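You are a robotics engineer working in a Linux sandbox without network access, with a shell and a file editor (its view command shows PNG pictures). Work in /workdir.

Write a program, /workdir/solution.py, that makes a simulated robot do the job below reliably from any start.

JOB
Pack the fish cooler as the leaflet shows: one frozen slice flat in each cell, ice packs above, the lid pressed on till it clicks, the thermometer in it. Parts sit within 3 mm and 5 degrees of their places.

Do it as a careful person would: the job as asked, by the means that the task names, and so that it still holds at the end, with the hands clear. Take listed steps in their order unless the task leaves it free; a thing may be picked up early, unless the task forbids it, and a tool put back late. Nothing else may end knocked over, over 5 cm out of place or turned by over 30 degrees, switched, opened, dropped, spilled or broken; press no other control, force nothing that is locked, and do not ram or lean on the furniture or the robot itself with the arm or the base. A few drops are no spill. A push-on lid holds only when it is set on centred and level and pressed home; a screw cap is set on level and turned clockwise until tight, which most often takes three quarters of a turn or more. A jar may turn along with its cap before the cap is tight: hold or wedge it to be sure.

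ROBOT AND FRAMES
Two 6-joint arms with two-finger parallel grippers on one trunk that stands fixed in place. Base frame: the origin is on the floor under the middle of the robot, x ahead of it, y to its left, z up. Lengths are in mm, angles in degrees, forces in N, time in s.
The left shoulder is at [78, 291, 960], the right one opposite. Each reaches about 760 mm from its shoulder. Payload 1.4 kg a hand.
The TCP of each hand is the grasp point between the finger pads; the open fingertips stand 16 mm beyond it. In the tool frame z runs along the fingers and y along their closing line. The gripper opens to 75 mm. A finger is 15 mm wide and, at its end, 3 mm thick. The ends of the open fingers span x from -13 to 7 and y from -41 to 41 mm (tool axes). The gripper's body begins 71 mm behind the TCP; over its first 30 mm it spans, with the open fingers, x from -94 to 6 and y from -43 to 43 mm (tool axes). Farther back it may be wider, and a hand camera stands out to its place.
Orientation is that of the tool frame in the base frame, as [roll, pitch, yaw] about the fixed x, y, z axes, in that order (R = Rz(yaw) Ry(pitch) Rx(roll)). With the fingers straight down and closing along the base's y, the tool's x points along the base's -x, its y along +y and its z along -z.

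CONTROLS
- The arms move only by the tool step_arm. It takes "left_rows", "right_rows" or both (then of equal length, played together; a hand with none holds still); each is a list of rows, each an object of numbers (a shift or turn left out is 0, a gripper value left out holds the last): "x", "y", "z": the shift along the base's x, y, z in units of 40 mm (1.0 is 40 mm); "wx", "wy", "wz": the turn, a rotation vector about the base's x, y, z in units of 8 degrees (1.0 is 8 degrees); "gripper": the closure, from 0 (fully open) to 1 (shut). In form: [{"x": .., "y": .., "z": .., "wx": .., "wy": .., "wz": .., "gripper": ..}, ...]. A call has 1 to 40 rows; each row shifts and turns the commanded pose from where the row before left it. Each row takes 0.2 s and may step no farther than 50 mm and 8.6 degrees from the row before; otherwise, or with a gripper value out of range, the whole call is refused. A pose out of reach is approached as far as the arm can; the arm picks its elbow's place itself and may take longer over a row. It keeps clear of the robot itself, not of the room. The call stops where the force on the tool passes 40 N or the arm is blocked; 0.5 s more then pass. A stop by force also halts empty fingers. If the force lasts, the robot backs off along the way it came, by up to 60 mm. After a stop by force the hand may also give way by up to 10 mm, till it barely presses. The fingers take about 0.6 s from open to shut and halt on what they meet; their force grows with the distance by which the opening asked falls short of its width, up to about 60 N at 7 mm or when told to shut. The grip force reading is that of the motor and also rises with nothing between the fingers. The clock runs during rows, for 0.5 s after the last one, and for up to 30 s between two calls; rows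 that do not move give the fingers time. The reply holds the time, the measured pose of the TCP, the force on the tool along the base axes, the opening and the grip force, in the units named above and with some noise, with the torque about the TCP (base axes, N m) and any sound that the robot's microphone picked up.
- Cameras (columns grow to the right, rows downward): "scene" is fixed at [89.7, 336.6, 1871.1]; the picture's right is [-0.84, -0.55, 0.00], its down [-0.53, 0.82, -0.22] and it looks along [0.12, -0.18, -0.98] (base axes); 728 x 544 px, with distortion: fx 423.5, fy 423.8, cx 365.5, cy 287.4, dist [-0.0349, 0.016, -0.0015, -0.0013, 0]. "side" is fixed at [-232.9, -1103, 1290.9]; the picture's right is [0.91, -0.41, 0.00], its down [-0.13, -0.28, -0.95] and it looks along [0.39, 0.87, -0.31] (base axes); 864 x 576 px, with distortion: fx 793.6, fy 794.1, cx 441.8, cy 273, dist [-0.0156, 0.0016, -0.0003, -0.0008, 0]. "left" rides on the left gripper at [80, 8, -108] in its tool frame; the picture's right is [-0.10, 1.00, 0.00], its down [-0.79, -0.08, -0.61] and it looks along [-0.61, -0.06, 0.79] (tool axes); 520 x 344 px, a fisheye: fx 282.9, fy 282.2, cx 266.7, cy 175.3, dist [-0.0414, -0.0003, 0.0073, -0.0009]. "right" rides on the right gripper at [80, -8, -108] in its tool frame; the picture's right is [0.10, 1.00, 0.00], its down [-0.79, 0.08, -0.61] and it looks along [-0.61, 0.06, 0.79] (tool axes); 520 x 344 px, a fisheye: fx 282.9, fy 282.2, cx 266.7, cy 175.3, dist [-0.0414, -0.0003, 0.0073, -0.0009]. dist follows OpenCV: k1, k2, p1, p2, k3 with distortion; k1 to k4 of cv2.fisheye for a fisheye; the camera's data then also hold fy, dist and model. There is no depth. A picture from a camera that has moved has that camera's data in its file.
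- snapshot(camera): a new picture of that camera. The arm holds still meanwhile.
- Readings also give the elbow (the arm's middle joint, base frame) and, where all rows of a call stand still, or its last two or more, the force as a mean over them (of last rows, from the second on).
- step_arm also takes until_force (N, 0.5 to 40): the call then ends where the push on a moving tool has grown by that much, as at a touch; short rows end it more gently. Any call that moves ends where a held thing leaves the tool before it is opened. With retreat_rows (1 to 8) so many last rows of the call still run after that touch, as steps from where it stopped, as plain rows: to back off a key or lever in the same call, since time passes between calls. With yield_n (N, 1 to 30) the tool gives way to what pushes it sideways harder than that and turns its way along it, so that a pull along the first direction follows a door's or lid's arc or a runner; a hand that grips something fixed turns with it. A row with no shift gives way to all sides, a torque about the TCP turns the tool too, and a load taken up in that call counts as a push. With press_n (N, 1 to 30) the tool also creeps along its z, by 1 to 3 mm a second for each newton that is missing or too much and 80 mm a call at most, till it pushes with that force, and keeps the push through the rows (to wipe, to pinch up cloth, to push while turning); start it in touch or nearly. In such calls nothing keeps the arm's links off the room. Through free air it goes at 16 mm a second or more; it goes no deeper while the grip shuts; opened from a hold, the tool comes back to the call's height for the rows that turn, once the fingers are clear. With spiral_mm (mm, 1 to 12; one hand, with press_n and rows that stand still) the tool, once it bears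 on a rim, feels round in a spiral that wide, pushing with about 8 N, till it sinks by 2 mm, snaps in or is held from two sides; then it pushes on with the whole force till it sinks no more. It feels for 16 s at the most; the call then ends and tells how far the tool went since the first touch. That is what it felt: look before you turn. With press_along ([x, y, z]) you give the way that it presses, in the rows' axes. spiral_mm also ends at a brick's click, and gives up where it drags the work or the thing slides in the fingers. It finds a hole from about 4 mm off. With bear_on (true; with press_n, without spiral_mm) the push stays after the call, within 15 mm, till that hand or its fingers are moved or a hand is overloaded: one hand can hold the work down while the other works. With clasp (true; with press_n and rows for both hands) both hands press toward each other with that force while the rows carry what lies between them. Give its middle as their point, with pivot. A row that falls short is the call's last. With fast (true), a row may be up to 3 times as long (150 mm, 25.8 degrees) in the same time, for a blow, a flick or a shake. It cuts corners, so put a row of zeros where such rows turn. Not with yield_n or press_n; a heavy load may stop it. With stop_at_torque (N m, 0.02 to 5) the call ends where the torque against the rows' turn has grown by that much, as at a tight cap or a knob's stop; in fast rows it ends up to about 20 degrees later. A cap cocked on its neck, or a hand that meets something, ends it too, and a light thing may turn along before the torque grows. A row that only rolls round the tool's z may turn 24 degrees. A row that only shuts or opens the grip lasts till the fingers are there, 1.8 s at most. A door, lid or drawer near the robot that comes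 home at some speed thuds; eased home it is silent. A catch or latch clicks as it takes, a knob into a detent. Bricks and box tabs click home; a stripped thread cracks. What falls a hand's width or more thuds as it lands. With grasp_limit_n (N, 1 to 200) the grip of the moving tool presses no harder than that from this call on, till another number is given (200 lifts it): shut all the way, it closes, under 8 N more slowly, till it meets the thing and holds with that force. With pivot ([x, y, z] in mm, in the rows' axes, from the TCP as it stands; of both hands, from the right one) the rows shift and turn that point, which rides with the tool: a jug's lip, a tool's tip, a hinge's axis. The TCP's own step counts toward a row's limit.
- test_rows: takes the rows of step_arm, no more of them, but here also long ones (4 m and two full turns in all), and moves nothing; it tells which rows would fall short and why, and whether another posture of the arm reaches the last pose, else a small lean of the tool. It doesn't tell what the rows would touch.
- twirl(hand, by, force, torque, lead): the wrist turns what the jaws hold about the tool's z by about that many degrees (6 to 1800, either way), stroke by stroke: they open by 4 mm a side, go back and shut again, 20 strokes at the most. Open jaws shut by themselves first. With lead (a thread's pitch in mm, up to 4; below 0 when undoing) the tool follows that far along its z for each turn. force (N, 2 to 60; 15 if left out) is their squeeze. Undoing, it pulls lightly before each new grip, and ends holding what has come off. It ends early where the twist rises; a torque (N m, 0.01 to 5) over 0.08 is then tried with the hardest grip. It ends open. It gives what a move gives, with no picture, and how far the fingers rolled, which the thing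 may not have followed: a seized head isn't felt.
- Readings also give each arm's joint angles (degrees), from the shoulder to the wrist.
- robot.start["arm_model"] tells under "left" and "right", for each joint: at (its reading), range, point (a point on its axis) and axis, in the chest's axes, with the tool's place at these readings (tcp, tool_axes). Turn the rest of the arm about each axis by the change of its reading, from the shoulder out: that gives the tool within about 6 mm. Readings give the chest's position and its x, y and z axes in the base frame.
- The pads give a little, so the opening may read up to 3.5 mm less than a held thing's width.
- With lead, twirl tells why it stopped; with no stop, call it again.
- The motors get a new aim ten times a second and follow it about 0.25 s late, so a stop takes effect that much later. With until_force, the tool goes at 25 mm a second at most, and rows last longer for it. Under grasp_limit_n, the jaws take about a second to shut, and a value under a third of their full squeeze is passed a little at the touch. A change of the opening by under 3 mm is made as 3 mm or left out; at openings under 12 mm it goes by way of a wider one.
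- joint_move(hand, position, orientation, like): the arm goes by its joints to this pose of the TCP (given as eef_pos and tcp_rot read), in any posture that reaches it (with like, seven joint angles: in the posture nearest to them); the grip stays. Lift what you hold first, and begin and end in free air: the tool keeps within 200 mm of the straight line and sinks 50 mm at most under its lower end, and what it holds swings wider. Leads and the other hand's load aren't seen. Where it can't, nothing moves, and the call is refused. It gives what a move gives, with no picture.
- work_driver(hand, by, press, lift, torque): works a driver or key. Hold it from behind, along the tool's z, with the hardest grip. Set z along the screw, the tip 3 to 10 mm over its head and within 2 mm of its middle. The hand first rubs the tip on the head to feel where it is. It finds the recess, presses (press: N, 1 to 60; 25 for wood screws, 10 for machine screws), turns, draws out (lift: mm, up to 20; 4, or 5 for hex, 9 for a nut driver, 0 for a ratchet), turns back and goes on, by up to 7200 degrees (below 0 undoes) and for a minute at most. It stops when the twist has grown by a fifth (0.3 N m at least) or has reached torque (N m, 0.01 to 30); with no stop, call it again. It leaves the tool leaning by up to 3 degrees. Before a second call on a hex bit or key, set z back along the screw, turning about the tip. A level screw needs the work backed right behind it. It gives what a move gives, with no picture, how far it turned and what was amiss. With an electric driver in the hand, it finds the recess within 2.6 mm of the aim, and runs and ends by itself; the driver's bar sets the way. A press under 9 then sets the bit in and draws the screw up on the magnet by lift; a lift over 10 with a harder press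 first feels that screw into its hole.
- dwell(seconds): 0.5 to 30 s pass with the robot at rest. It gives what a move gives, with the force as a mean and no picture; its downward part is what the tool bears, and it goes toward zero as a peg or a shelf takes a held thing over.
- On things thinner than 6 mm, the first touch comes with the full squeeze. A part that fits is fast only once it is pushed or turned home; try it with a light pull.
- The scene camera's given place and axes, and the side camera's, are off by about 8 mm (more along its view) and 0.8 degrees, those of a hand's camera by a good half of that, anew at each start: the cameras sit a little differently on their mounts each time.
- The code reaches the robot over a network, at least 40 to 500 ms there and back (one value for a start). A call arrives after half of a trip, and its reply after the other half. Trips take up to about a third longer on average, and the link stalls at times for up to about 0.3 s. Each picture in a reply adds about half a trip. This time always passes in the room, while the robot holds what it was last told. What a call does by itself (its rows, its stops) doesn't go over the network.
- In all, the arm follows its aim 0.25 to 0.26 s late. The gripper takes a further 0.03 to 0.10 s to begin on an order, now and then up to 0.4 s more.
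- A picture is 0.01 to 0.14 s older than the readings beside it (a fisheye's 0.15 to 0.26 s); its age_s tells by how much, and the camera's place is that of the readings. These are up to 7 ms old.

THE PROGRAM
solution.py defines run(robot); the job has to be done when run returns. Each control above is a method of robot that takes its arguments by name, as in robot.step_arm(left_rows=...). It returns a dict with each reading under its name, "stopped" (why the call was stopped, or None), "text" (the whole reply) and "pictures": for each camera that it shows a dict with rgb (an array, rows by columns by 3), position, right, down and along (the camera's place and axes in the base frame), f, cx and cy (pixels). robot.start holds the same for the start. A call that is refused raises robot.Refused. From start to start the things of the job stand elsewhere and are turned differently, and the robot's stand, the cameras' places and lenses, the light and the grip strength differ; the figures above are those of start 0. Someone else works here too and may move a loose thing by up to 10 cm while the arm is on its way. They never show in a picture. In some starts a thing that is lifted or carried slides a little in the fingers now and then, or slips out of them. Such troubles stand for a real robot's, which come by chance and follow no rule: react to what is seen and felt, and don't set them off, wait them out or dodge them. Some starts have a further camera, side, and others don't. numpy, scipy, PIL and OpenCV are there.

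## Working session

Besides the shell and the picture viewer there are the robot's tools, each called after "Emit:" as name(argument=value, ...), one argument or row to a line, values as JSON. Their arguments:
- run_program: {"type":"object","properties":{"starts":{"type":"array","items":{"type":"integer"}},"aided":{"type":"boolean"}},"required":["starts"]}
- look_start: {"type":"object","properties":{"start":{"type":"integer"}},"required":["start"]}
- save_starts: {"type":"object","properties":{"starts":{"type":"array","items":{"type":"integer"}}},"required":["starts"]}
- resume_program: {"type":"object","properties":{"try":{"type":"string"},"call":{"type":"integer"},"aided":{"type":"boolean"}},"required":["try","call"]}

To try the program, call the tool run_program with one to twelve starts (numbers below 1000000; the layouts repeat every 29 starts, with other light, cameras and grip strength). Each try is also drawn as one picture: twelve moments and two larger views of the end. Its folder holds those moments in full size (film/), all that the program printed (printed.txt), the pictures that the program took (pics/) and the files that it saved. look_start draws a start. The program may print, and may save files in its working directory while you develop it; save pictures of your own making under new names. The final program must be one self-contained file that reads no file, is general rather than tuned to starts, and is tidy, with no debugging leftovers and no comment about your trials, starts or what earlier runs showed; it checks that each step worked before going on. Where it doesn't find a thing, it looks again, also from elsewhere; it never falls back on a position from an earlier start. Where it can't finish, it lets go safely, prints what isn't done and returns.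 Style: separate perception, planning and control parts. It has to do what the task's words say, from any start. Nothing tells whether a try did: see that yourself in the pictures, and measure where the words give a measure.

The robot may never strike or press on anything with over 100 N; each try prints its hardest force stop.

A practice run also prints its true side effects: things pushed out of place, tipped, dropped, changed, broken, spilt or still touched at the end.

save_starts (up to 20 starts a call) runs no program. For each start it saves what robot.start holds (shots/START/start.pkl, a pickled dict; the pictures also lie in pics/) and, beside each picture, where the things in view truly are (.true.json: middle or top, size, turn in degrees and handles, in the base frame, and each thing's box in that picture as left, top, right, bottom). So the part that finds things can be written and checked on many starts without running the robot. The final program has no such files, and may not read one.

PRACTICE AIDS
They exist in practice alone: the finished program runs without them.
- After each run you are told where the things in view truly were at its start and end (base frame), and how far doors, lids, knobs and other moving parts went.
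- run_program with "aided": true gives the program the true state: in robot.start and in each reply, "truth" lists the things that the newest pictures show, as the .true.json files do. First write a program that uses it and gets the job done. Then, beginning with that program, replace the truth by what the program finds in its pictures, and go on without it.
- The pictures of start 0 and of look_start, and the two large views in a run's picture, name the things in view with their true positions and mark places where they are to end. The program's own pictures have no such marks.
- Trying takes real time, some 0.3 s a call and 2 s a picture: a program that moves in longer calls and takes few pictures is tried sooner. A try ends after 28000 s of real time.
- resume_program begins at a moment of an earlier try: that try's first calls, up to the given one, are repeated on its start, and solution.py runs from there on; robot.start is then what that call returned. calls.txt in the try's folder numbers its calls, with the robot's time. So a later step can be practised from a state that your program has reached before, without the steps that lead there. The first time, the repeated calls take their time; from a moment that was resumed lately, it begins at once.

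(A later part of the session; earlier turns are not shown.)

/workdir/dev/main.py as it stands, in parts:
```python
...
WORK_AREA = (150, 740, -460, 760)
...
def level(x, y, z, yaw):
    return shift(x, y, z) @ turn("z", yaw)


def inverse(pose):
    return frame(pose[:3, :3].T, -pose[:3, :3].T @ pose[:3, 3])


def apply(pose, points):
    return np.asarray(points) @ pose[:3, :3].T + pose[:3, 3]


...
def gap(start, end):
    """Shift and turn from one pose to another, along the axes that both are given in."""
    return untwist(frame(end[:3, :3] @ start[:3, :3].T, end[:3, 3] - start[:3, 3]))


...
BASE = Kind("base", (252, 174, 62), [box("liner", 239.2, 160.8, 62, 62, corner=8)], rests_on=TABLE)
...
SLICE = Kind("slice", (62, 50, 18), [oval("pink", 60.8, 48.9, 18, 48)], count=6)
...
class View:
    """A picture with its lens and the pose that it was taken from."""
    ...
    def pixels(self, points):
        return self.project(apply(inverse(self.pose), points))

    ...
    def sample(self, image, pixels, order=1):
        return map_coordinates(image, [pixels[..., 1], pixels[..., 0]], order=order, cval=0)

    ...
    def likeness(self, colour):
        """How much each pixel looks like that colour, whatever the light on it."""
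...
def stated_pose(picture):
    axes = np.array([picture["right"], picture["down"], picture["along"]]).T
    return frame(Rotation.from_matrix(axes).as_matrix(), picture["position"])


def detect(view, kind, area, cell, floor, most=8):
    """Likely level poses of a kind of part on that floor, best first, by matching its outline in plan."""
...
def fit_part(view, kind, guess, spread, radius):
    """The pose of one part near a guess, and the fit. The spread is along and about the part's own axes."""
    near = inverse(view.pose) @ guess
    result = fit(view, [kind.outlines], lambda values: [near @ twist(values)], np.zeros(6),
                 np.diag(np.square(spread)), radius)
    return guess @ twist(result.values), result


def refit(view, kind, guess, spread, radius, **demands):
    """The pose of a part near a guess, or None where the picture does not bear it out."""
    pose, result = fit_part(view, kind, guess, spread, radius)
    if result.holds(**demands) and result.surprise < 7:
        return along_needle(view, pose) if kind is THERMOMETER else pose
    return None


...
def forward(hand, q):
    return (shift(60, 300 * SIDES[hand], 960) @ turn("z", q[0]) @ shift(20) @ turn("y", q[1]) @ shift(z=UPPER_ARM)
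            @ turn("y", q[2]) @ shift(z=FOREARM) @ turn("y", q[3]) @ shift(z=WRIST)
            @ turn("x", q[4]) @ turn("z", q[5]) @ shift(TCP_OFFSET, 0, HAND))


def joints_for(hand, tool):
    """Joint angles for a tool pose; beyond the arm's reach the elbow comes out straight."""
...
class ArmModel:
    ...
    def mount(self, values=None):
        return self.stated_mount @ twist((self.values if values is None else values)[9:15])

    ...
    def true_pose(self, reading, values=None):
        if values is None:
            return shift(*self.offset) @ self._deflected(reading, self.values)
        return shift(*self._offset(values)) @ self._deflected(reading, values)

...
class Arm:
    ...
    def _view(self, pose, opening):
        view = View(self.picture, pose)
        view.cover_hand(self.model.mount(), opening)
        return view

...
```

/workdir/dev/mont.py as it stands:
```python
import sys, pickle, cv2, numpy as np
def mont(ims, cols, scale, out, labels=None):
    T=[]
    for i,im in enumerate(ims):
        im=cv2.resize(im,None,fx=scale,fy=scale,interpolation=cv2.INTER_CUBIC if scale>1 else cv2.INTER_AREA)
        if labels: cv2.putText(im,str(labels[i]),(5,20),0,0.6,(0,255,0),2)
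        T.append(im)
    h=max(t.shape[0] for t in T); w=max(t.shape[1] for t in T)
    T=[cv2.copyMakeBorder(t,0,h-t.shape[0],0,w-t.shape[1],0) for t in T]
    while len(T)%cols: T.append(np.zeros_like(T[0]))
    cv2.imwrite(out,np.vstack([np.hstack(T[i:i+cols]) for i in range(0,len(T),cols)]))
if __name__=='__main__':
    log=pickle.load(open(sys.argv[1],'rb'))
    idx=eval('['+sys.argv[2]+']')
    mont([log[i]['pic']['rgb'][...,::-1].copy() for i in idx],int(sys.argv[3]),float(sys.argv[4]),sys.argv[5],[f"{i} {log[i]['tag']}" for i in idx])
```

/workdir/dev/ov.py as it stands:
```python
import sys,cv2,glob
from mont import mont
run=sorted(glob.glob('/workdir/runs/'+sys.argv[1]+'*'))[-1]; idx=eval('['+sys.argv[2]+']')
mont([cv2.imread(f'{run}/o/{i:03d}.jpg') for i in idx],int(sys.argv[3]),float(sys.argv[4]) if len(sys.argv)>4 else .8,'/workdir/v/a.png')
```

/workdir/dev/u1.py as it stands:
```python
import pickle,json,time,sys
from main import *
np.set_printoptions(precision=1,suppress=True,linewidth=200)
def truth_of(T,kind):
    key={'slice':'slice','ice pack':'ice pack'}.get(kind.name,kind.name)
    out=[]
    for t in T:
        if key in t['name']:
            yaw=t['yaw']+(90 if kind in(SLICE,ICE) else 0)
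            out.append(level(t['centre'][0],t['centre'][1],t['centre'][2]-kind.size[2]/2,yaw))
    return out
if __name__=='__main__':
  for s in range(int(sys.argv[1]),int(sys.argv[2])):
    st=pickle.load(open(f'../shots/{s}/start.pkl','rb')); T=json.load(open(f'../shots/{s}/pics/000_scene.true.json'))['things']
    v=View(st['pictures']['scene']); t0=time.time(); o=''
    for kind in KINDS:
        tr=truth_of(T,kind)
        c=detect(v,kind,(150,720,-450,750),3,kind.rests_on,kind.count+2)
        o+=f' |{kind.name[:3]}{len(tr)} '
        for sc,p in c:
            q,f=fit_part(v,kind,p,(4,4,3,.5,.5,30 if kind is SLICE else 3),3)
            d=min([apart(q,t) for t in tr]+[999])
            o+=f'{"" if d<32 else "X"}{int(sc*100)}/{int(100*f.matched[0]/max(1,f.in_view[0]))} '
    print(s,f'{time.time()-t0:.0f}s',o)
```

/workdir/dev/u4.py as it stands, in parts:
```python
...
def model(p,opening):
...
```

Emit:
run_program(
  starts=[0,19],
  aided=true,
)

```text
start 0: the program ran to its end; ended at 16 s after 6 calls; force stops 0; side effects: none; picture: runs/009_start0/film.png
truly, at the start (base frame, mm): blue cooler base middle [415.0, 180.0, 771.0], turned -90.0 degrees; long divider middle [314.0, 478.0, 756.0], turned -89.0 degrees; cross divider middle [273.0, 523.0, 765.0], turned -89.0 degrees; cross divider middle [233.0, 523.0, 765.0], turned -89.0 degrees; frozen fish slice middle [249.0, -39.0, 753.0], turned -78.0 degrees; frozen fish slice middle [256.0, -130.0, 753.0], turned -92.0 degrees; frozen fish slice middle [256.0, -243.0, 753.0], turned 120.0 degrees; frozen fish slice middle [331.0, -32.0, 753.0], turned -95.0 degrees; frozen fish slice middle [338.0, -124.0, 753.0], turned -81.0 degrees; frozen fish slice middle [346.0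, -215.0, 753.0], turned 90.0 degrees; ice pack middle [461.0, -22.0, 754.0], turned -86.0 degrees; ice pack middle [468.0, -114.0, 754.0], turned -86.0 degrees; ice pack middle [475.0, -206.0, 754.0], turned -86.0 degrees; round thermometer middle [255.0, 388.0, 761.0], turned -89.0 degrees; white cooler lid middle [442.0, 480.0, 762.0], turned -89.0 degrees; right fish tray middle [382.0, -121.0, 745.0], turned -86.0 degrees
truly, at the end (base frame, mm): blue cooler base middle [415.0, 180.0, 771.0], turned -90.0 degrees; long divider middle [314.0, 478.0, 756.0], turned -89.0 degrees; cross divider middle [273.0, 523.0, 765.0], turned -89.0 degrees; cross divider middle [233.0, 523.0, 765.0], turned -89.0 degrees; frozen fish slice middle [249.0, -39.0, 753.0], turned -78.0 degrees; frozen fish slice middle [256.0, -130.0, 753.0], turned -92.0 degrees; frozen fish slice middle [256.0, -243.0, 753.0], turned 120.0 degrees; frozen fish slice middle [331.0, -32.0, 753.0], turned -95.0 degrees; frozen fish slice middle [338.0, -124.0, 753.0], turned -81.0 degrees; frozen fish slice middle [346.0, -215.0, 753.0], turned 90.0 degrees; ice pack middle [461.0, -22.0, 754.0], turned -86.0 degrees; ice pack middle [468.0, -114.0, 754.0], turned -86.0 degrees; ice pack middle [475.0, -206.0, 754.0], turned -86.0 degrees; round thermometer middle [255.0, 388.0, 761.0], turned -89.0 degrees; white cooler lid middle [442.0, 480.0, 762.0], turned -89.0 degrees; left fish tray middle [374.0, 479.0, 752.0], turned -89.0 degrees
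k
    self.prepare()
    ~~~~~~~~~~~~^^
  File "/workdir/dev/main.py", line 1184, in prepare
    self.find_parts()
    ~~~~~~~~~~~~~~~^^
  File "/workdir/dev/hook.py", line 23, in g
    r=f(*a,**k)
  File "/workdir/dev/main.py", line 1008, in find_parts
    self.base = next(part for part in parts if part.kind is BASE)
                ~~~~^^^^^^^^^^^^^^^^^^^^^^^^^^^^^^^^^^^^^^^^^^^^^
StopIteration

start 19: the program ran to its end; ended at 435 s after 294 calls; force stops 0; side effects: frozen steak is still touched; picture: runs/009_start19/film.png
truly, at the start (base frame, mm): blue cooler base middle [419.0, 277.0, 771.0], turned -88.0 degrees; long divider middle [323.0, 570.0, 756.0], turned -89.0 degrees; cross divider middle [282.0, 614.0, 765.0], turned -89.0 degrees; cross divider middle [242.0, 614.0, 765.0], turned -89.0 degrees; frozen fish slice middle [264.0, 51.0, 753.0], turned -82.0 degrees; frozen fish slice middle [264.0, -41.0, 753.0], turned -96.0 degrees; frozen fish slice middle [265.0, -133.0, 753.0], turned -87.0 degrees; frozen fish slice middle [347.0, 51.0, 753.0], turned -99.0 degrees; frozen fish slice middle [347.0, -41.0, 753.0], turned -85.0 degrees; frozen fish slice middle [349.0, -132.0, 753.0], turned 86.0 degrees; ice pack middle [477.0, 52.0, 754.0], turned -90.0 degrees; ice pack middle [478.0, -40.0, 754.0], turned -90.0 degrees; ice pack middle [478.0, -132.0, 754.0], turned -90.0 degrees; round thermometer middle [264.0, 479.0, 761.0], turned -89.0 degrees; white cooler lid middle [451.0, 571.0, 762.0], turned -89.0 degrees; right fish tray middle [391.0, -40.0, 745.0], turned -90.0 degrees
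truly, at the end (base frame, mm): blue cooler base middle [414.0, 273.0, 771.0], turned -88.0 degrees; long divider middle [413.0, 273.0, 764.0], turned -88.0 degrees; cross divider middle [412.0, 311.0, 773.0], turned -178.0 degrees; cross divider middle [416.0, 235.0, 773.0], turned -178.0 degrees; frozen fish slice middle [264.0, 51.0, 753.0], turned -82.0 degrees; frozen fish slice middle [264.0, -41.0, 753.0], turned -96.0 degrees; frozen fish slice middle [265.0, -133.0, 753.0], turned -87.0 degrees; frozen fish slice middle [450.0, 274.0, 761.0], turned -90.0 degrees; frozen fish slice middle [450.0, 203.0, 761.0], turned -87.0 degrees; frozen fish slice middle [443.0, 352.0, 809.0], turned 92.0 degrees; ice pack middle [477.0, 52.0, 754.0], turned -90.0 degrees; ice pack middle [478.0, -40.0, 754.0], turned -90.0 degrees; ice pack middle [478.0, -132.0, 754.0], turned -90.0 degrees; round thermometer middle [264.0, 479.0, 761.0], turned -89.0 degrees; white cooler lid middle [451.0, 571.0, 762.0], turned -89.0 degrees; fish cooler leaflet middle [675.0, 299.0, 873.0], turned -90.0 degrees
setback: the slice is not seen in the fingers
 self.place(arm, move)
    ~~~~~~~~~~^^^^^^^^^^^
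  File "/workdir/dev/main.py", line 1135, in place
    self.sight_load(arm, view)
    ~~~~~~~~~~~~~~~^^^^^^^^^^^
  File "/workdir/dev/hook.py", line 23, in g
    r=f(*a,**k)
  File "/workdir/dev/main.py", line 1077, in sight_load
    raise Setback(f"the {load.kind.name} is not seen in the fingers")
main.Setback: the slice is not seen in the fingers
```

```bash
cd /workdir/dev; cut -c1-170 ../runs/009_start19/log.txt | grep -v PIC | sed -n '1,200p' | awk 'NR<=62 || NR>=92' | head -130; python3 ov.py 009_start0 0,1 2 0.8
```

```text
[6/13s] PARTS bas[442 280  93] lid[469 576  92] lon[340 573  92] cro[259 617  92] cro[299 617  91] ice[503  54   1] ice[ 507 -131    1] ice[504 -39   1] sli[289  51   9] 
[8/25s]    cal True 250/470 s3.1
[10/36s]    cal True 410/437 s3.7
[12/42s]    cal True 470/470 s4.1
[14/48s]    cal True 447/462 s4.7
[16/52s]    cal True 506/553 s2.6
[18/56s]    cal True 522/554 s6.2
[20/58s]    cal True 176/213 s3.0
[22/62s]    cal False 91/161 s4.2
[23/68s] CAL right True [ 1.  -0.7 -0.5  2.7  2.2  1.7  0.5  1.   2.3 -0.2  3.  -2.4 -0.1  0.1  0.4 29.2 -0.6  0.1]
[25/71s]    cal True 61/585 s2.2
[27/80s]    cal True 444/470 s2.8
[29/85s]    cal True 243/245 s3.1
[31/92s]    cal True 347/354 s5.1
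[33/96s]    cal True 153/153 s3.2
[35/102s]    cal True 513/524 s3.8
[37/105s]    cal True 562/570 s3.2
[39/111s]    cal True 83/92 s2.6
[41/115s]    cal True 89/92 s1.5
[43/121s]    cal True 655/657 s2.3
[44/125s] CAL left True [ 1.4 -0.3 -0.4 -4.6  1.4 -0.5  0.3  0.9  2.3 -2.4 -2.  -0.5  0.1  0.   0.4 21.2  4.1  0.3]
[44/125s] STATE 44 long divider
[44/125s] MOVE ('long divider', 'left', 'tilt', 0, 'cost', 0.0, '(339.9 573.2 744.0 y91.5 l0.0)', '->', '(0.0 0.0 12.0 y0.0 l0.0)', 'seat')
[45/126s]    grip 22 -> 22.3 0.0
[47/131s]    refit long divider m114/118/118 s1.5 (342.1 572.7 744.5 y91.4 l0.5) d[-0.6 -2.2  0.5  0.5 -0.  -0.1]
[48/132s]    settle 0 [ 1.5 -0.2 -2.7 -0.1  0.1  0.1] lag 4.0
[49/132s]    refit long divider m93/93/118 s0.3 (342.0 572.5 744.5 y91.4 l0.4) d[-0.2  0.  -0.  -0.  -0.   0. ]
[50/134s]    settle 1 [0.4 0.7 0.3 0.2 0.3 0.2] lag 2.7
[54/138s]    lower 4 [-0.6  0.5 -0.5 -0.   0.  -0.1] lag 3.1 F [-0.3, 0.1, 0.5]
[54/138s]    settle 0 [-0.6  0.5 -0.5 -0.   0.  -0.1] lag 3.1
[55/140s]    grip 0 -> 2.3 34.0
[58/145s]    load m21/26/118 s0.6 d [ 0.  -0.3  0.  -0.3 -0.1 -0.1] w 2.3
[58/145s]    refit base m174/174/182 s0.9 (440.5 277.8 739.7 y92.4 l0.2) d[-2.3  0.1 -0.3  0.   0.2 -0.2]
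[63/152s]    lower 4 [-0.4 -0.3  1.1  0.1  0.1  0. ] lag 0.6 F [-0.2, -0.5, -0.1]
[63/152s]    settle 0 [-0.4 -0.3  1.1  0.1  0.1  0. ] lag 0.6
[64/152s]    load m25/27/118 s1.0 d [-0.1 -0.3 -0.1 -0.5 -0.1 -0. ] w 2.3
[64/152s]    refit base m99/99/182 s1.9 (441.6 279.3 740.4 y92.6 l0.2) d[ 1.5 -1.2  0.8 -0.  -0.1  0.3]
[71/160s]    settle 7 [ 0.1 -0.7 -0.3  0.  -0.1 -0.1] lag -0.1
[80/169s]    lower 9 [ 0.7 -0.3 -0.6  0.  -0.2  0. ] lag 2.0 F [-1.0, -0.2, 1.4]
[85/174s]    PRESS False (444.2 223.1 774.8 y-87.5 l178.6)
[86/175s]    grip 13 -> 13.3 0.1
[88/179s]    grip 75 -> 75.1 0.1
[90/181s]    refit base m152/152/182 s0.8 (440.6 277.9 740.2 y92.5 l0.4) d[-1.4  1.1 -0.2  0.1  0.2 -0.1]
[90/181s]    refit long divider m101/118/118 s1.1 (441.9 278.4 752.8 y92.2 l0.7) d[ 0.4 -1.3  0.6 -0.8 -0.2 -0.3]
[90/181s]    INSPECT [ 0.4 -1.3  0.6 -0.8 -0.2 -0.3] 
[90/181s] STATE 90 cross divider
[90/181s] MOVE ('cross divider', 'left', 'tilt', 0, 'cost', 0.5, '(259.1 617.0 744.0 y91.5 l0.0)', '->', '(-38.5 0.0 12.0 y-90.0 l0.0)', 'seat')
[91/183s]    grip 22 -> 22.0 0.1
[93/187s]    refit cross divider m74/78/78 s1.1 (259.7 619.0 744.5 y91.7 l0.3) d[ 2.  -0.7  0.5  0.3 -0.   0.1]
[95/190s]    settle 1 [-0.3 -0.2  1.1 -0.2 -0.   0. ] lag 0.5
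[96/190s]    refit cross divider m74/78/78 s0.6 (259.4 619.7 744.6 y91.7 l0.3) d[ 0.7  0.3  0.1  0.  -0.   0.1]
[97/191s]    settle 1 [-0.2  0.8 -1.7 -0.1  0.4  0.2] lag 1.8
[101/195s]    lower 4 [ 1.7  0.8  1.   0.3 -0.1 -0.1] lag 1.0 F [0.1, -0.7, 1.1]
[102/196s]    settle 1 [ 0.5  0.3  1.3  0.  -0.2 -0.1] lag -0.1
[103/198s]    grip 0 -> 2.6 34.2
[106/204s]    load m20/29/78 s0.9 d [-1.3 -0.2 -0.1  0.   0.6  0.1] w 2.6
[106/204s]    refit base m182/182/182 s0.4 (439.5 277.9 739.7 y92.4 l0.4) d[ 0.1  1.  -0.5 -0.  -0.  -0.1]
[109/209s]    lower 2 [ 0.3 -1.6  0.5  0.1 -0.1 -0.1] lag 0.4 F [-0.3, 0.2, 1.1]
[111/211s]    settle 2 [ 0.8 -0.1  0.4  0.1 -0.1  0. ] lag -0.4
[112/211s]    load m25/29/78 s1.4 d [ 0.6 -1.2 -1.  -1.4 -1.  -0.2] w 2.6
[112/211s]    refit base m152/152/182 s1.9 (440.1 279.5 740.4 y92.4 l0.3) d[ 1.5 -0.6  0.7 -0.1 -0.1  0.1]
[115/214s]    settle 3 [-0.4 -0.2  0.3 -0.1  0.1 -0. ] lag -0.7
[191/304s]    INSPECT [-1.7 -0.3  1.2  0.2 -0.3 -0.1] 
[191/304s] STATE 191 slice
[191/304s] MOVE ('slice', 'left', 'tilt', 15, 'cost', 0.1, '(373.8 -39.8 744.0 y5.6 l0.0)', '->', '(-77.0 -37.6 12.0 y-90.0 l0.0)', 'seat')
[192/306s]    grip 66 -> 66.4 0.1
[194/310s]    refit slice m47/48/48 s0.4 (374.5 -38.9 743.6 y6.6 l0.0) d[ 0.8  0.9 -0.4  0.   0.   1.1]
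[196/312s]    settle 1 [-0.   1.1 -0.5  0.2  0.2  0. ] lag 3.2
[197/312s]    refit slice m44/48/48 s0.3 (374.7 -38.8 743.8 y7.1 l0.0) d[ 0.2  0.   0.1  0.  -0.   0.5]
[198/314s]    settle 1 [ 0.7  0.2 -0.4  0.1  0.   0.3] lag 2.9
[201/317s]    lower 3 [-0.2 -0.6  0.5  0.1  0.  -0. ] lag 2.2 F [-0.2, 0.6, 0.5]
[201/317s]    settle 0 [-0.2 -0.6  0.5  0.1  0.  -0. ] lag 2.2
[202/319s]    grip 0 -> 49.0 16.1
[205/324s]    load m25/31/48 s0.8 d [ 0.9 -0.   0.6 -0.   0.1  0. ] w 49.0
[205/324s]    refit base m137/137/182 s0.8 (440.0 280.1 739.8 y92.6 l0.0) d[-1.3 -0.3 -0.4  0.1  0.2 -0.1]
[209/329s]    lower 3 [-1.4  0.3  0.4 -0.   0.2  0. ] lag 0.5 F [0.8, 0.2, 0.6]
[212/332s]    settle 3 [-0.1  0.6  1.5  0.1  0.2  0. ] lag -5.1
[213/332s]    load m27/31/48 s0.3 d [ 0.2 -0.1  0.1 -0.  -0.2 -0.2] w 49.0
[213/332s]    refit base m57/57/182 s1.1 (440.8 279.2 740.1 y92.3 l0.1) d[-0.9 -0.7  0.2 -0.1  0.1 -0.3]
[213/332s]    settle 0 [ 0.1 -0.4 -1.1 -0.   0.4 -0.1] lag -5.1
[217/337s]    lower 4 [ 0.9 -0.6  1.4  0.1 -0.1  0.2] lag 0.6 F [-3.0, 1.3, 0.3]
[219/339s]    settle 2 [ 0.6 -0.4  1.2 -0.1 -0.  -0.1] lag -1.3
[220/339s]    load m27/31/48 s0.1 d [-0.1  0.  -0.   0.   0.1  0.1] w 49.0
[220/339s]    refit base m58/58/182 s0.5 (441.2 279.7 740.2 y92.2 l0.2) d[ 0.4 -0.4  0.1 -0.   0.  -0.1]
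[222/342s]    settle 2 [ 0.2 -0.6  0.2 -0.2  0.3 -0.1] lag -0.5
[227/347s]    lower 5 [-0.4 -0.4 -3.5 -0.2 -0.   0. ] lag 16.7 F [-1.3, 2.1, 9.1]
[228/353s]    grip 54 -> 49.9 0.0
[230/356s]    grip 75 -> 75.1 0.1
[232/358s]    refit base m169/169/182 s2.0 (434.5 275.3 740.4 y92.8 l0.2) d[-4.1  6.8  0.2 -0.   0.1  0.6]
[232/358s]    refit slice m37/48/48 s3.1 (473.8 205.8 751.2 y5.2 l0.5) d[-1.8  5.7 -1.5 -0.3  0.   2.3]
[232/358s]    INSPECT [-1.8  5.7 -1.5 -0.3  0.   2.3] 
[232/358s] MOVE ('slice', 'left', 'tilt', 15, 'cost', 0.1, '(372.0 52.9 744.0 y-8.6 l0.0)', '->', '(0.0 -37.6 12.0 y-90.0 l0.0)', 'seat')
[233/360s]    grip 66 -> 66.1 0.2
[235/362s]    refit slice m47/48/48 s0.3 (371.5 52.2 743.8 y-8.7 l0.1) d[-0.4 -0.8 -0.2 -0.   0.1 -0.1]
[236/364s]    settle 0 [-0.9  0.6 -0.  -0.4  0.1  0. ] lag -0.8
[237/364s]    refit slice m43/48/48 s1.1 (372.7 53.1 744.1 y-7.7 l0.0) d[ 1.1  1.   0.3 -0.  -0.   1. ]
[239/366s]    settle 2 [ 0.  -0.6  0.2  0.1  0.1 -0. ] lag 0.5
[242/369s]    lower 3 [ 0.3  0.2 -0.2 -0.  -0.2  0.1] lag -0.1 F [0.0, 0.5, 0.9]
[242/369s]    settle 0 [ 0.3  0.2 -0.2 -0.  -0.2  0.1] lag -0.1
[243/371s]    grip 0 -> 49.0 16.4
[246/377s]    load m22/32/48 s0.6 d [-0.6  0.1 -0.1  0.1  0.5  0.7] w 49.0
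[246/377s]    refit base m137/137/182 s0.7 (434.4 276.5 740.2 y93.0 l0.0) d[ 1.2  0.1 -0.2  0.1 -0.2  0.2]
[249/381s]    lower 2 [-1.   0.5  0.   0.2  0.3  0. ] lag 0.3 F [0.2, 0.3, 0.4]
[250/382s]    settle 1 [-0.5  0.   0.2 -0.1  0.2 -0. ] lag 0.1
[251/382s]    load m24/32/48 s0.4 d [-0.2  0.1  0.2  0.1 -0.1  0.5] w 49.0
[251/382s]    refit base m88/89/182 s0.9 (435.4 276.9 740.3 y93.1 l0.1) d[ 0.4 -1.   0.1 -0.1 -0.1  0. ]
[257/388s]    settle 6 [-0.7  0.1  0.1 -0.1 -0.1  0. ] lag -3.0
[261/393s]    lower 4 [ 0.8 -0.6  2.   0.  -0.4 -0. ] lag 0.3 F [-0.8, 1.0, 0.8]
[261/393s]    settle 0 [ 0.8 -0.6  2.   0.  -0.4 -0. ] lag 0.3
[262/393s]    load m28/32/48 s0.4 d [ 0.2  0.   0.   0.1 -0.3  0.6] w 49.0
[262/393s]    refit base m63/63/182 s0.8 (434.8 276.6 740.6 y93.1 l0.0) d[-0.2  0.5  0.3  0.1  0.   0.1]
[263/394s]    settle 1 [ 0.1 -0.2 -0.  -0.2 -0.1 -0.3] lag 0.2
[266/397s]    lower 3 [-1.   0.3 -0.3  0.1  0.3  0.2] lag 2.9 F [2.2, -1.5, 3.2]
[267/398s]    grip 54 -> 52.8 0.1
[269/402s]    grip 75 -> 75.1 0.0
[271/404s]    refit base m174/174/182 s0.4 (434.0 275.9 740.4 y92.9 l0.1) d[-0.7  0.8 -0.2  0.1  0.1 -0.2]
[271/404s]    refit slice m45/48/48 s0.4 (471.4 277.7 752.4 y1.1 l0.1) d[-0.2 -0.1  0.  -0.1 -0.1 -1.8]
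[271/404s]    INSPECT [-0.2 -0.1  0.  -0.1 -0.1 -1.8] 
[271/404s] MOVE ('slice', 'left', 'tilt', 24, 'cost', np.float64(1.4), '(376.2 -132.5 744.0 y-2.3 l0.0)', '->', '(77.0 -37.6 12.0 y-90.0 l0.0)', 'seat')
[272/406s]    grip 66 -> 66.1 0.0
[274/409s]    refit slice m45/48/48 s0.2 (376.0 -132.3 744.2 y-1.8 l0.0) d[-0.3  0.2  0.2 -0.  -0.   0.6]
[276/412s]    settle 1 [-0.3 -0.4 -0.9  0.1 -0.1 -0.3] lag 3.3
[277/412s]    refit slice m48/48/48 s1.6 (377.6 -131.1 744.7 y-2.3 l0.1) d[ 1.6  1.3  0.5 -0.  -0.  -0.5]
[281/416s]    settle 4 [-0.1  0.1  0.9 -0.1 -0.1 -0.1] lag -3.1
[284/419s]    lower 3 [-0.4 -1.2  0.7 -0.2 -0.1 -0.1] lag 0.7 F [-4.0, 7.2, 0.6]
[285/420s]    settle 1 [ 0.9  0.1  0.3 -0.1 -0.1  0. ] lag 0.5
[286/422s]    grip 0 -> 49.0 16.4
[289/429s]    load m23/33/48 s0.5 d [-0.1 -0.1  0.  -0.1 -0.5 -0.3] w 49.0
[289/429s]    refit base m157/157/182 s0.4 (434.4 277.3 740.5 y93.0 l0.1) d[ 1.4 -0.4  0.1 -0.  -0.   0.1]
[292/434s]    lower 2 [ 1.  -0.5  1.9 -0.1 -0.3 -0.3] lag -1.2 F [-0.9, 0.1, -0.3]
```

View /workdir/v/a.png

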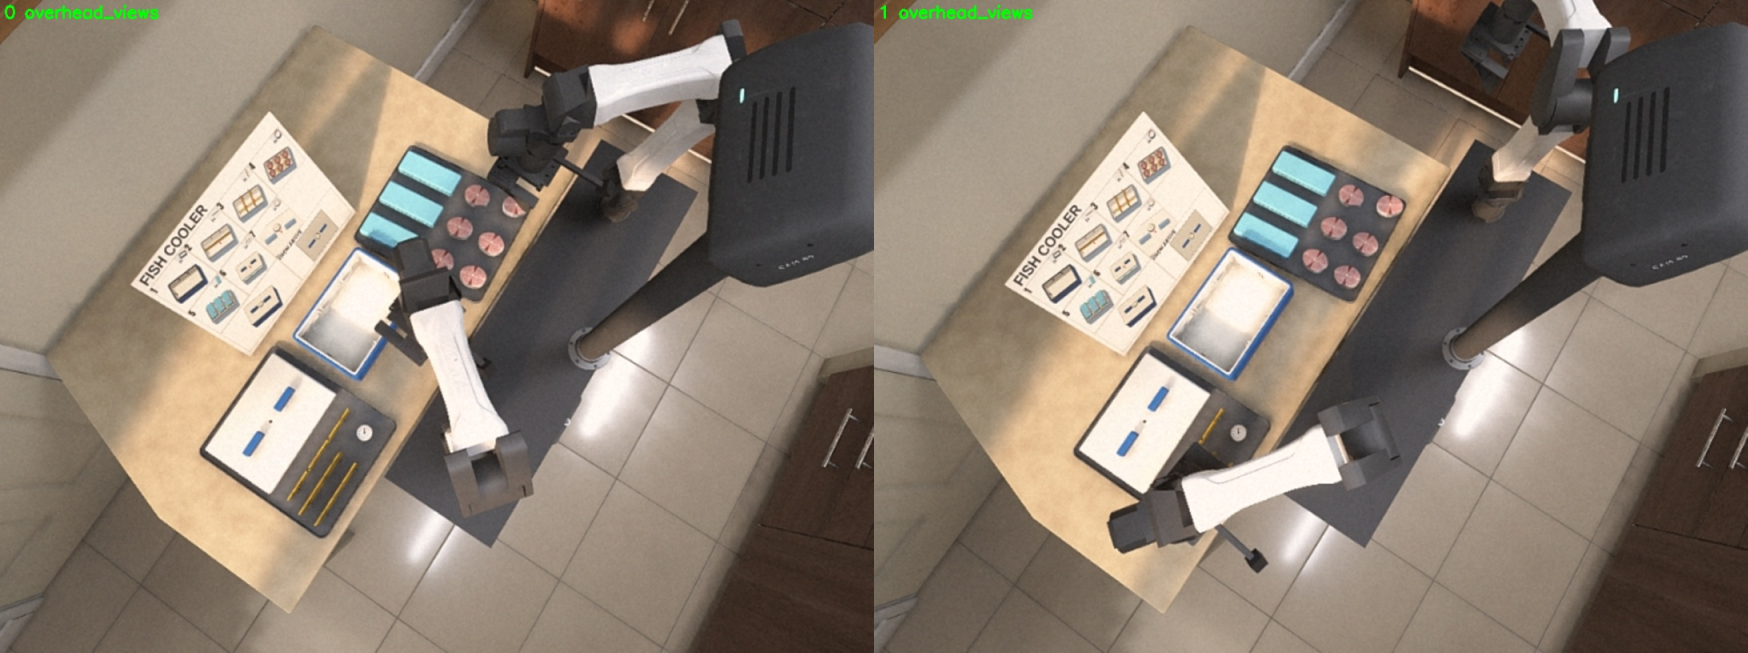

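```bash
cd /workdir/dev; grep PIC ../runs/009_start19/log.txt | tail -18 | tr '\n' ' ' | sed 's/left//g'; python3 ov.py 009_start19 22,23,24,28,38,39,40,41,51 3 0.8; cat > u8.py <<'EOF'
from u1 import *
v=View(pickle.load(open('../runs/009_start0/raw/001.pkl','rb'))['pic'])
for sc,p in detect(v,BASE,WORK_AREA,3,740,4):
    q,f=fit_part(v,BASE,p,(3,3,3,.2,.2,2),3); print(sc,p[:2,3],f.matched,f.in_view)
    u=v.pixels(apply(q,np.array([[0,y,62.] for y in range(72,96,2)]))); print(v.sample(v.likeness('blue'),u),[v.rgb[int(b+.5),int(a+.5)] for a,b in u[4:9]])
    u=v.pixels(apply(q,np.array([[0,-y,62.] for y in range(72,96,2)]))); print(v.sample(v.likeness('blue'),u),[v.rgb[int(b+.5),int(a+.5)] for a,b in u[4:9]])
EOF
python3 u8.py
```

```text
[158/268s] PIC 33  place [191/304s] PIC 34  inspect [194/310s] PIC 35  pick [197/312s] PIC 36  pick [205/324s] PIC 37  place [213/332s] PIC 38  place [220/339s] PIC 39  place [232/358s] PIC 40  inspect [235/362s] PIC 41  pick [237/364s] PIC 42  pick [246/377s] PIC 43  place [251/382s] PIC 44  place [262/393s] PIC 45  place [271/404s] PIC 46  inspect [274/409s] PIC 47  pick [277/412s] PIC 48  pick [289/429s] PIC 49  place [294/434s] PIC 50  place 0.6283428072929382 [414. 167.] [182.] [182.]
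[0.  0.  0.  0.  0.2 0.7 1.  1.  1.  1.  0.9 0.5] [array([105., 124., 155.], dtype=float32), array([105., 124., 155.], dtype=float32), array([ 69., 105., 158.], dtype=float32), array([ 52.,  89., 146.], dtype=float32), array([ 52.,  89., 146.], dtype=float32)]
[0.  0.  0.  0.  0.  0.  0.1 0.  0.  0.  0.  0. ] [array([234., 237., 244.], dtype=float32), array([167., 178., 198.], dtype=float32), array([167., 178., 198.], dtype=float32), array([112., 117., 138.], dtype=float32), array([166., 156., 154.], dtype=float32)][ WARN:0@0.044] global loadsave.cpp:275 findDecoder imread_('/workdir/runs/009_start19/o/051.jpg'): can't open/read file: check file path/integrity
Traceback (most recent call last):
  File "/workdir/dev/ov.py", line 4, in <module>
    mont([cv2.imread(f'{run}/o/{i:03d}.jpg') for i in idx],int(sys.argv[3]),float(sys.argv[4]) if len(sys.argv)>4 else .8,'/workdir/v/a.png')
    ~~~~^^^^^^^^^^^^^^^^^^^^^^^^^^^^^^^^^^^^^^^^^^^^^^^^^^^^^^^^^^^^^^^^^^^^^^^^^^^^^^^^^^^^^^^^^^^^^^^^^^^^^^^^^^^^^^^^^^^^^^^^^^^^^^^^^^^^^
  File "/workdir/dev/mont.py", line 5, in mont
    im=cv2.resize(im,None,fx=scale,fy=scale,interpolation=cv2.INTER_CUBIC if scale>1 else cv2.INTER_AREA)
cv2.error: OpenCV(4.12.0) /io/opencv/modules/imgproc/src/resize.cpp:4208: error: (-215:Assertion failed) !ssize.empty() in function 'resize'
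```

View /workdir/v/a.png

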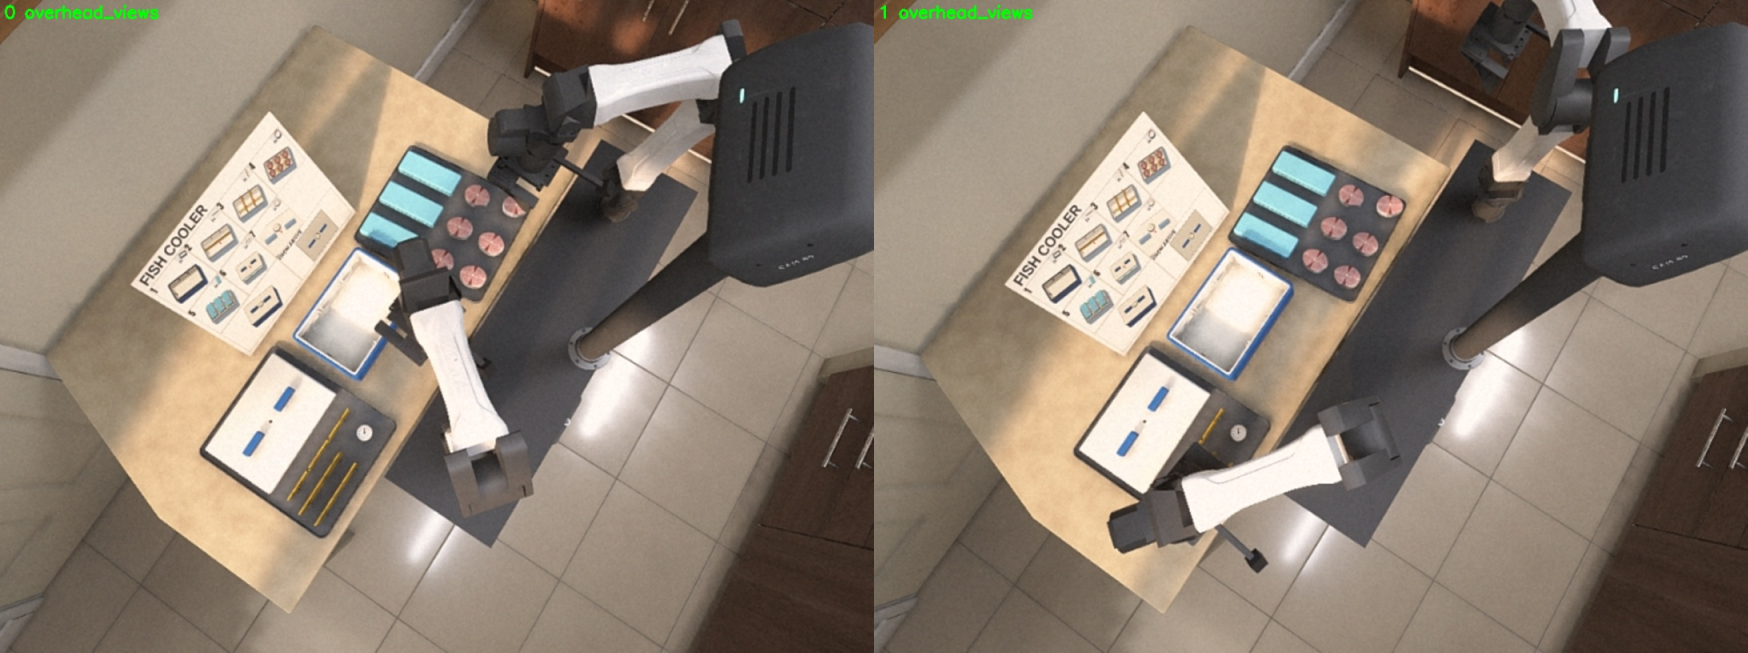

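```bash
cd /workdir/dev; python3 ov.py 009_start19 22,23,24,28,38,39,40,45,50 3 0.8
```

```text
(no output)
```

View /workdir/v/a.png

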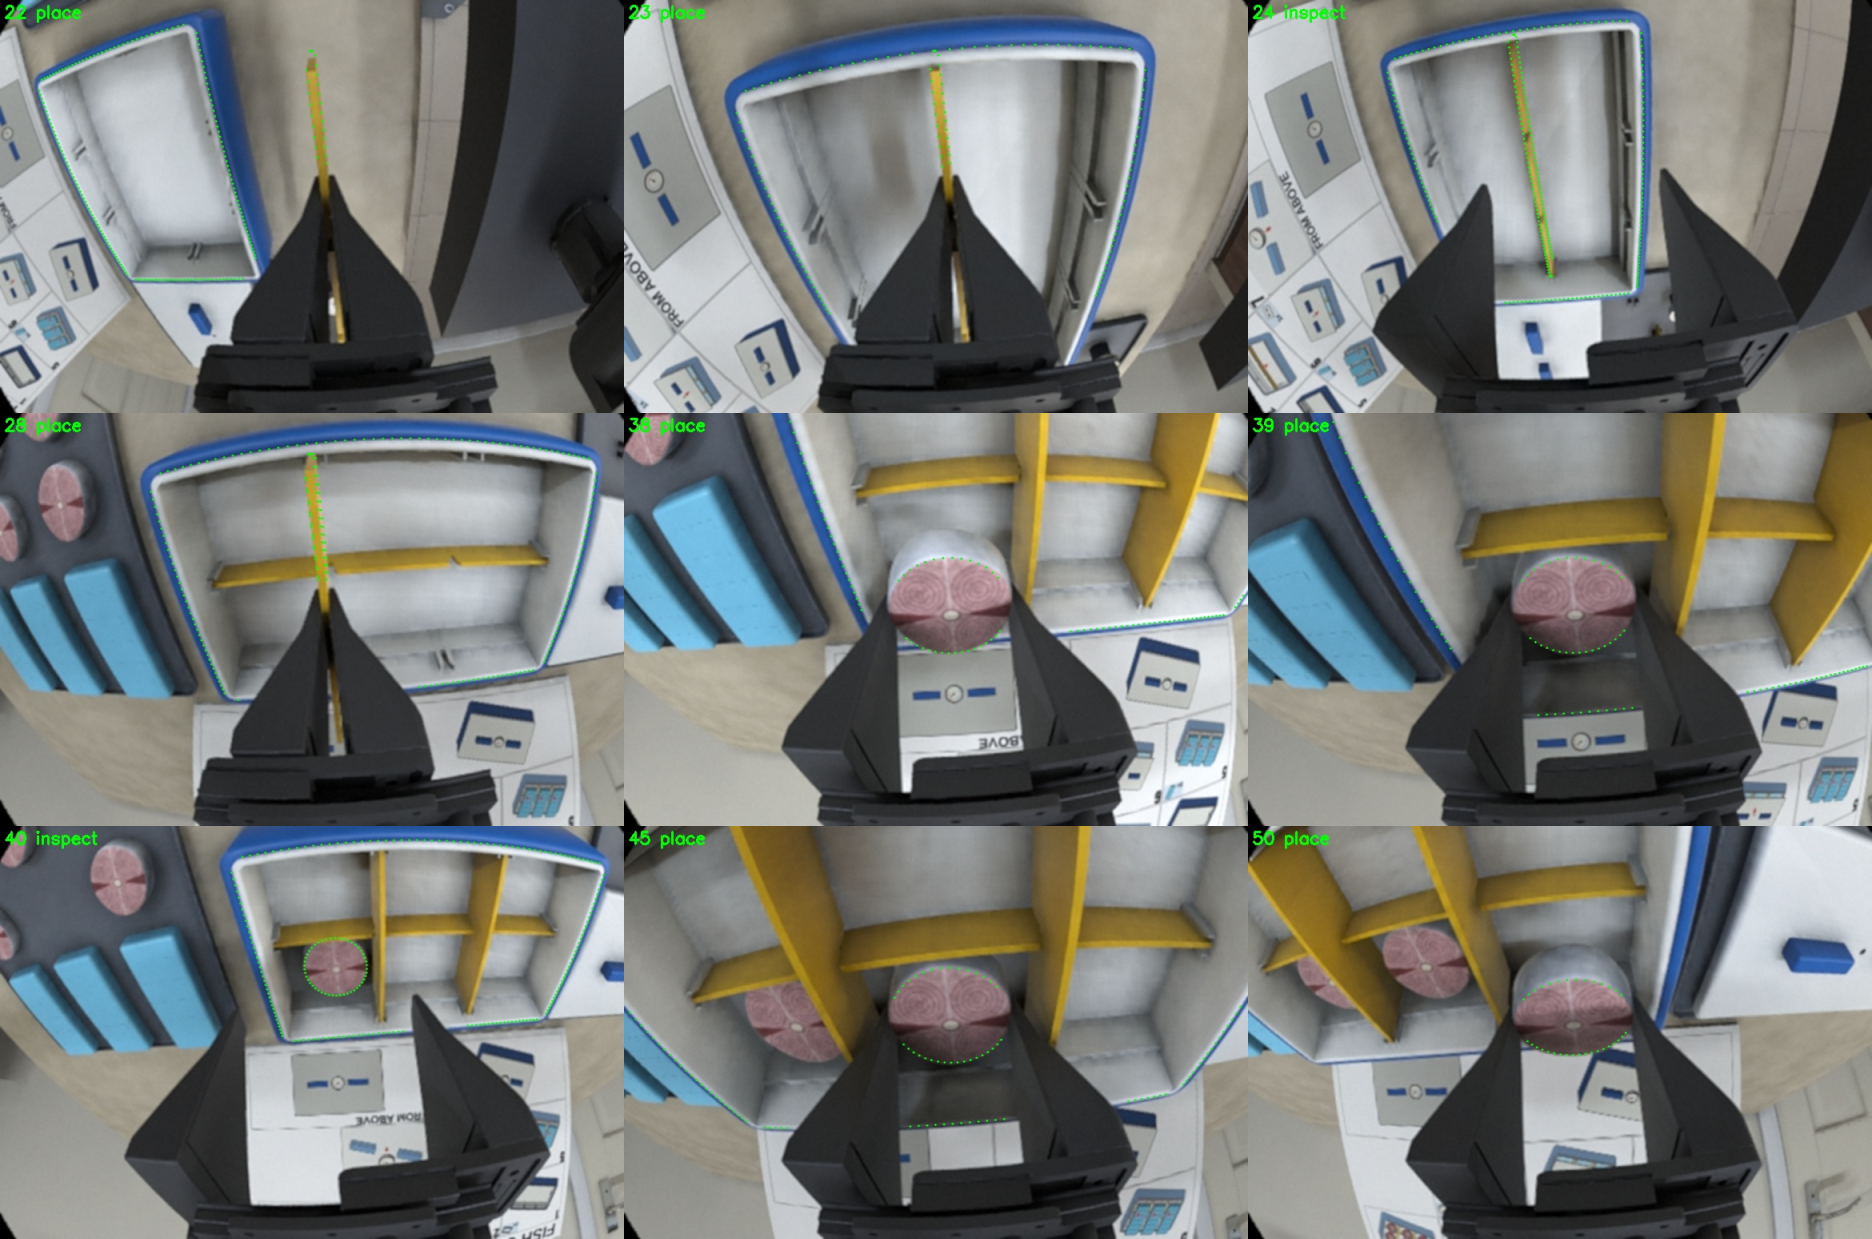

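```bash
cd /workdir/dev; cat > u9.py <<'EOF'
from u1 import *
from mont import mont
R='../runs/009_start19/'
P=pickle.load(open(R+'state_44.pkl','rb')); arm=P.arms['left']
def hv(i):
    d=pickle.load(open(R+f'raw/{i:03d}.pkl','rb')); arm.picture=d['pic']
    tool=arm.model.true_pose(stated_pose(arm.picture)@inverse(arm.model.stated_mount))
    return arm._view(tool@arm.model.mount(),d['reply']['left_grip_width'])
def plane(v,T,xs,ys,f):
    X,Y=np.meshgrid(xs,ys); uv=v.pixels(apply(T,f(X,Y))).astype(np.float32)
    return cv2.remap(v.rgb[...,::-1].astype(np.uint8),uv[...,0],uv[...,1],cv2.INTER_CUBIC)
ims=[]
for i,g in ((36,level(374.7,-38.8,743.8,7.1)),(42,level(372.7,53.1,744.1,-7.7)),(48,level(377.6,-131.1,744.7,-2.3))):
    v=hv(i); p=refit(v,SLICE,g,(2,2,1,.2,.2,3),5); s=np.arange(-36,36,1/7)
    im=plane(v,p,s,s,lambda X,Y:np.stack([X,Y,X*0+18],-1))
    for q in SLICE.outlines[0].top: cv2.circle(im,(int((q[0]+36)*7),int((q[1]+36)*7)),1,(0,255,0),-1)
    ims.append(im)
for i,x,y in ((23,215,25),(28,215,5),(20,215,20)):
    ims.append(cv2.resize(hv(i).rgb[y:y+70,x:x+90,::-1].astype(np.uint8),None,fx=5.6,fy=5.6,interpolation=cv2.INTER_CUBIC))
mont(ims,3,1,'../v/a.png')
EOF
python3 u9.py; python3 - <<'EOF'
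import pickle,numpy as np,sys
sys.path.insert(0,'/workdir/dev'); from main import *
np.set_printoptions(precision=2,suppress=True,linewidth=200)
M=[m for m in pickle.load(open('/workdir/runs/009_start19/mot.pkl','rb')) if m['hand']=='left']
A=[];B=[]
for m in M:
    q=joints_for('left',m['read']); qc=joints_for('left',m['cmd'])
    J=np.array([gap(forward('left',q),forward('left',q+np.eye(6)[j]*1e-3))/1e-3 for j in range(6)])
    tau=J[:,:3]@np.array(m['F'])*57.3e-3+J[:,3:]@np.array(m['M'])
    A.append(q-qc);B.append(tau)
A=np.array(A);B=np.array(B)
for j in range(6):
    k=np.polyfit(np.radians(A[:,j]),B[:,j],1); print(j,k,'res',np.std(B[:,j]-np.polyval(k,np.radians(A[:,j]))).round(2),'dq pct',np.percentile(A[:,j],[5,25,50,75,95]))
for m in M:
    if m['who']=='press': print(m['call'],gap(m['cmd'],m['read']),m['F'])
EOF
```

```text
0 [3.88 0.03] res 0.23 dq pct [-0.5  -0.33 -0.22 -0.1   0.06]
1 [62.89 -0.01] res 0.59 dq pct [-1.53 -0.47 -0.18  0.19  0.61]
2 [25.36 -0.05] res 0.69 dq pct [-1.32 -0.38  0.03  0.39  0.95]
3 [8.45 0.07] res 0.42 dq pct [-0.66 -0.33  0.04  0.37  1.87]
4 [-0.96  0.  ] res 0.1 dq pct [-0.43 -0.18 -0.04  0.13  0.31]
5 [2.38 0.02] res 0.06 dq pct [-0.55 -0.37 -0.26 -0.15  0.12]
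81 [-0.35 -1.62  9.79  0.13 -0.18 -0.21] [-2.1, 0.2, 5.8]
82 [-0.05 -1.82 17.59  0.13 -0.08 -0.21] [-3.7, 0.7, 11.7]
83 [ 0.15 -3.22 25.69  0.03 -0.08 -0.41] [-1.3, 1.9, 14.0]
84 [ 0.25 -3.12 33.39 -0.37  0.01 -0.41] [-4.7, 3.5, 19.1]
129 [ 3.39 -3.59  8.86 -0.38 -1.06 -0.13] [-0.4, 0.6, 4.0]
130 [ 3.79 -3.49 16.66 -0.38 -1.16 -0.03] [0.2, 0.4, 8.3]
131 [ 3.79 -3.29 24.36 -0.38 -1.16 -0.03] [-3.1, 0.5, 10.6]
132 [ 3.69 -3.69 32.36 -0.38 -1.16 -0.13] [-2.3, 0.4, 14.7]
183 [ 4.53 -0.57 18.6   0.43 -0.41 -0.1 ] [0.0, 0.3, 10.1]
184 [ 4.43 -0.57 26.5   0.43 -0.41 -0.1 ] [0.0, 0.3, 15.6]
185 [ 4.43 -0.27 34.4   0.43 -0.51  0.  ] [1.6, 0.2, 18.8]
```

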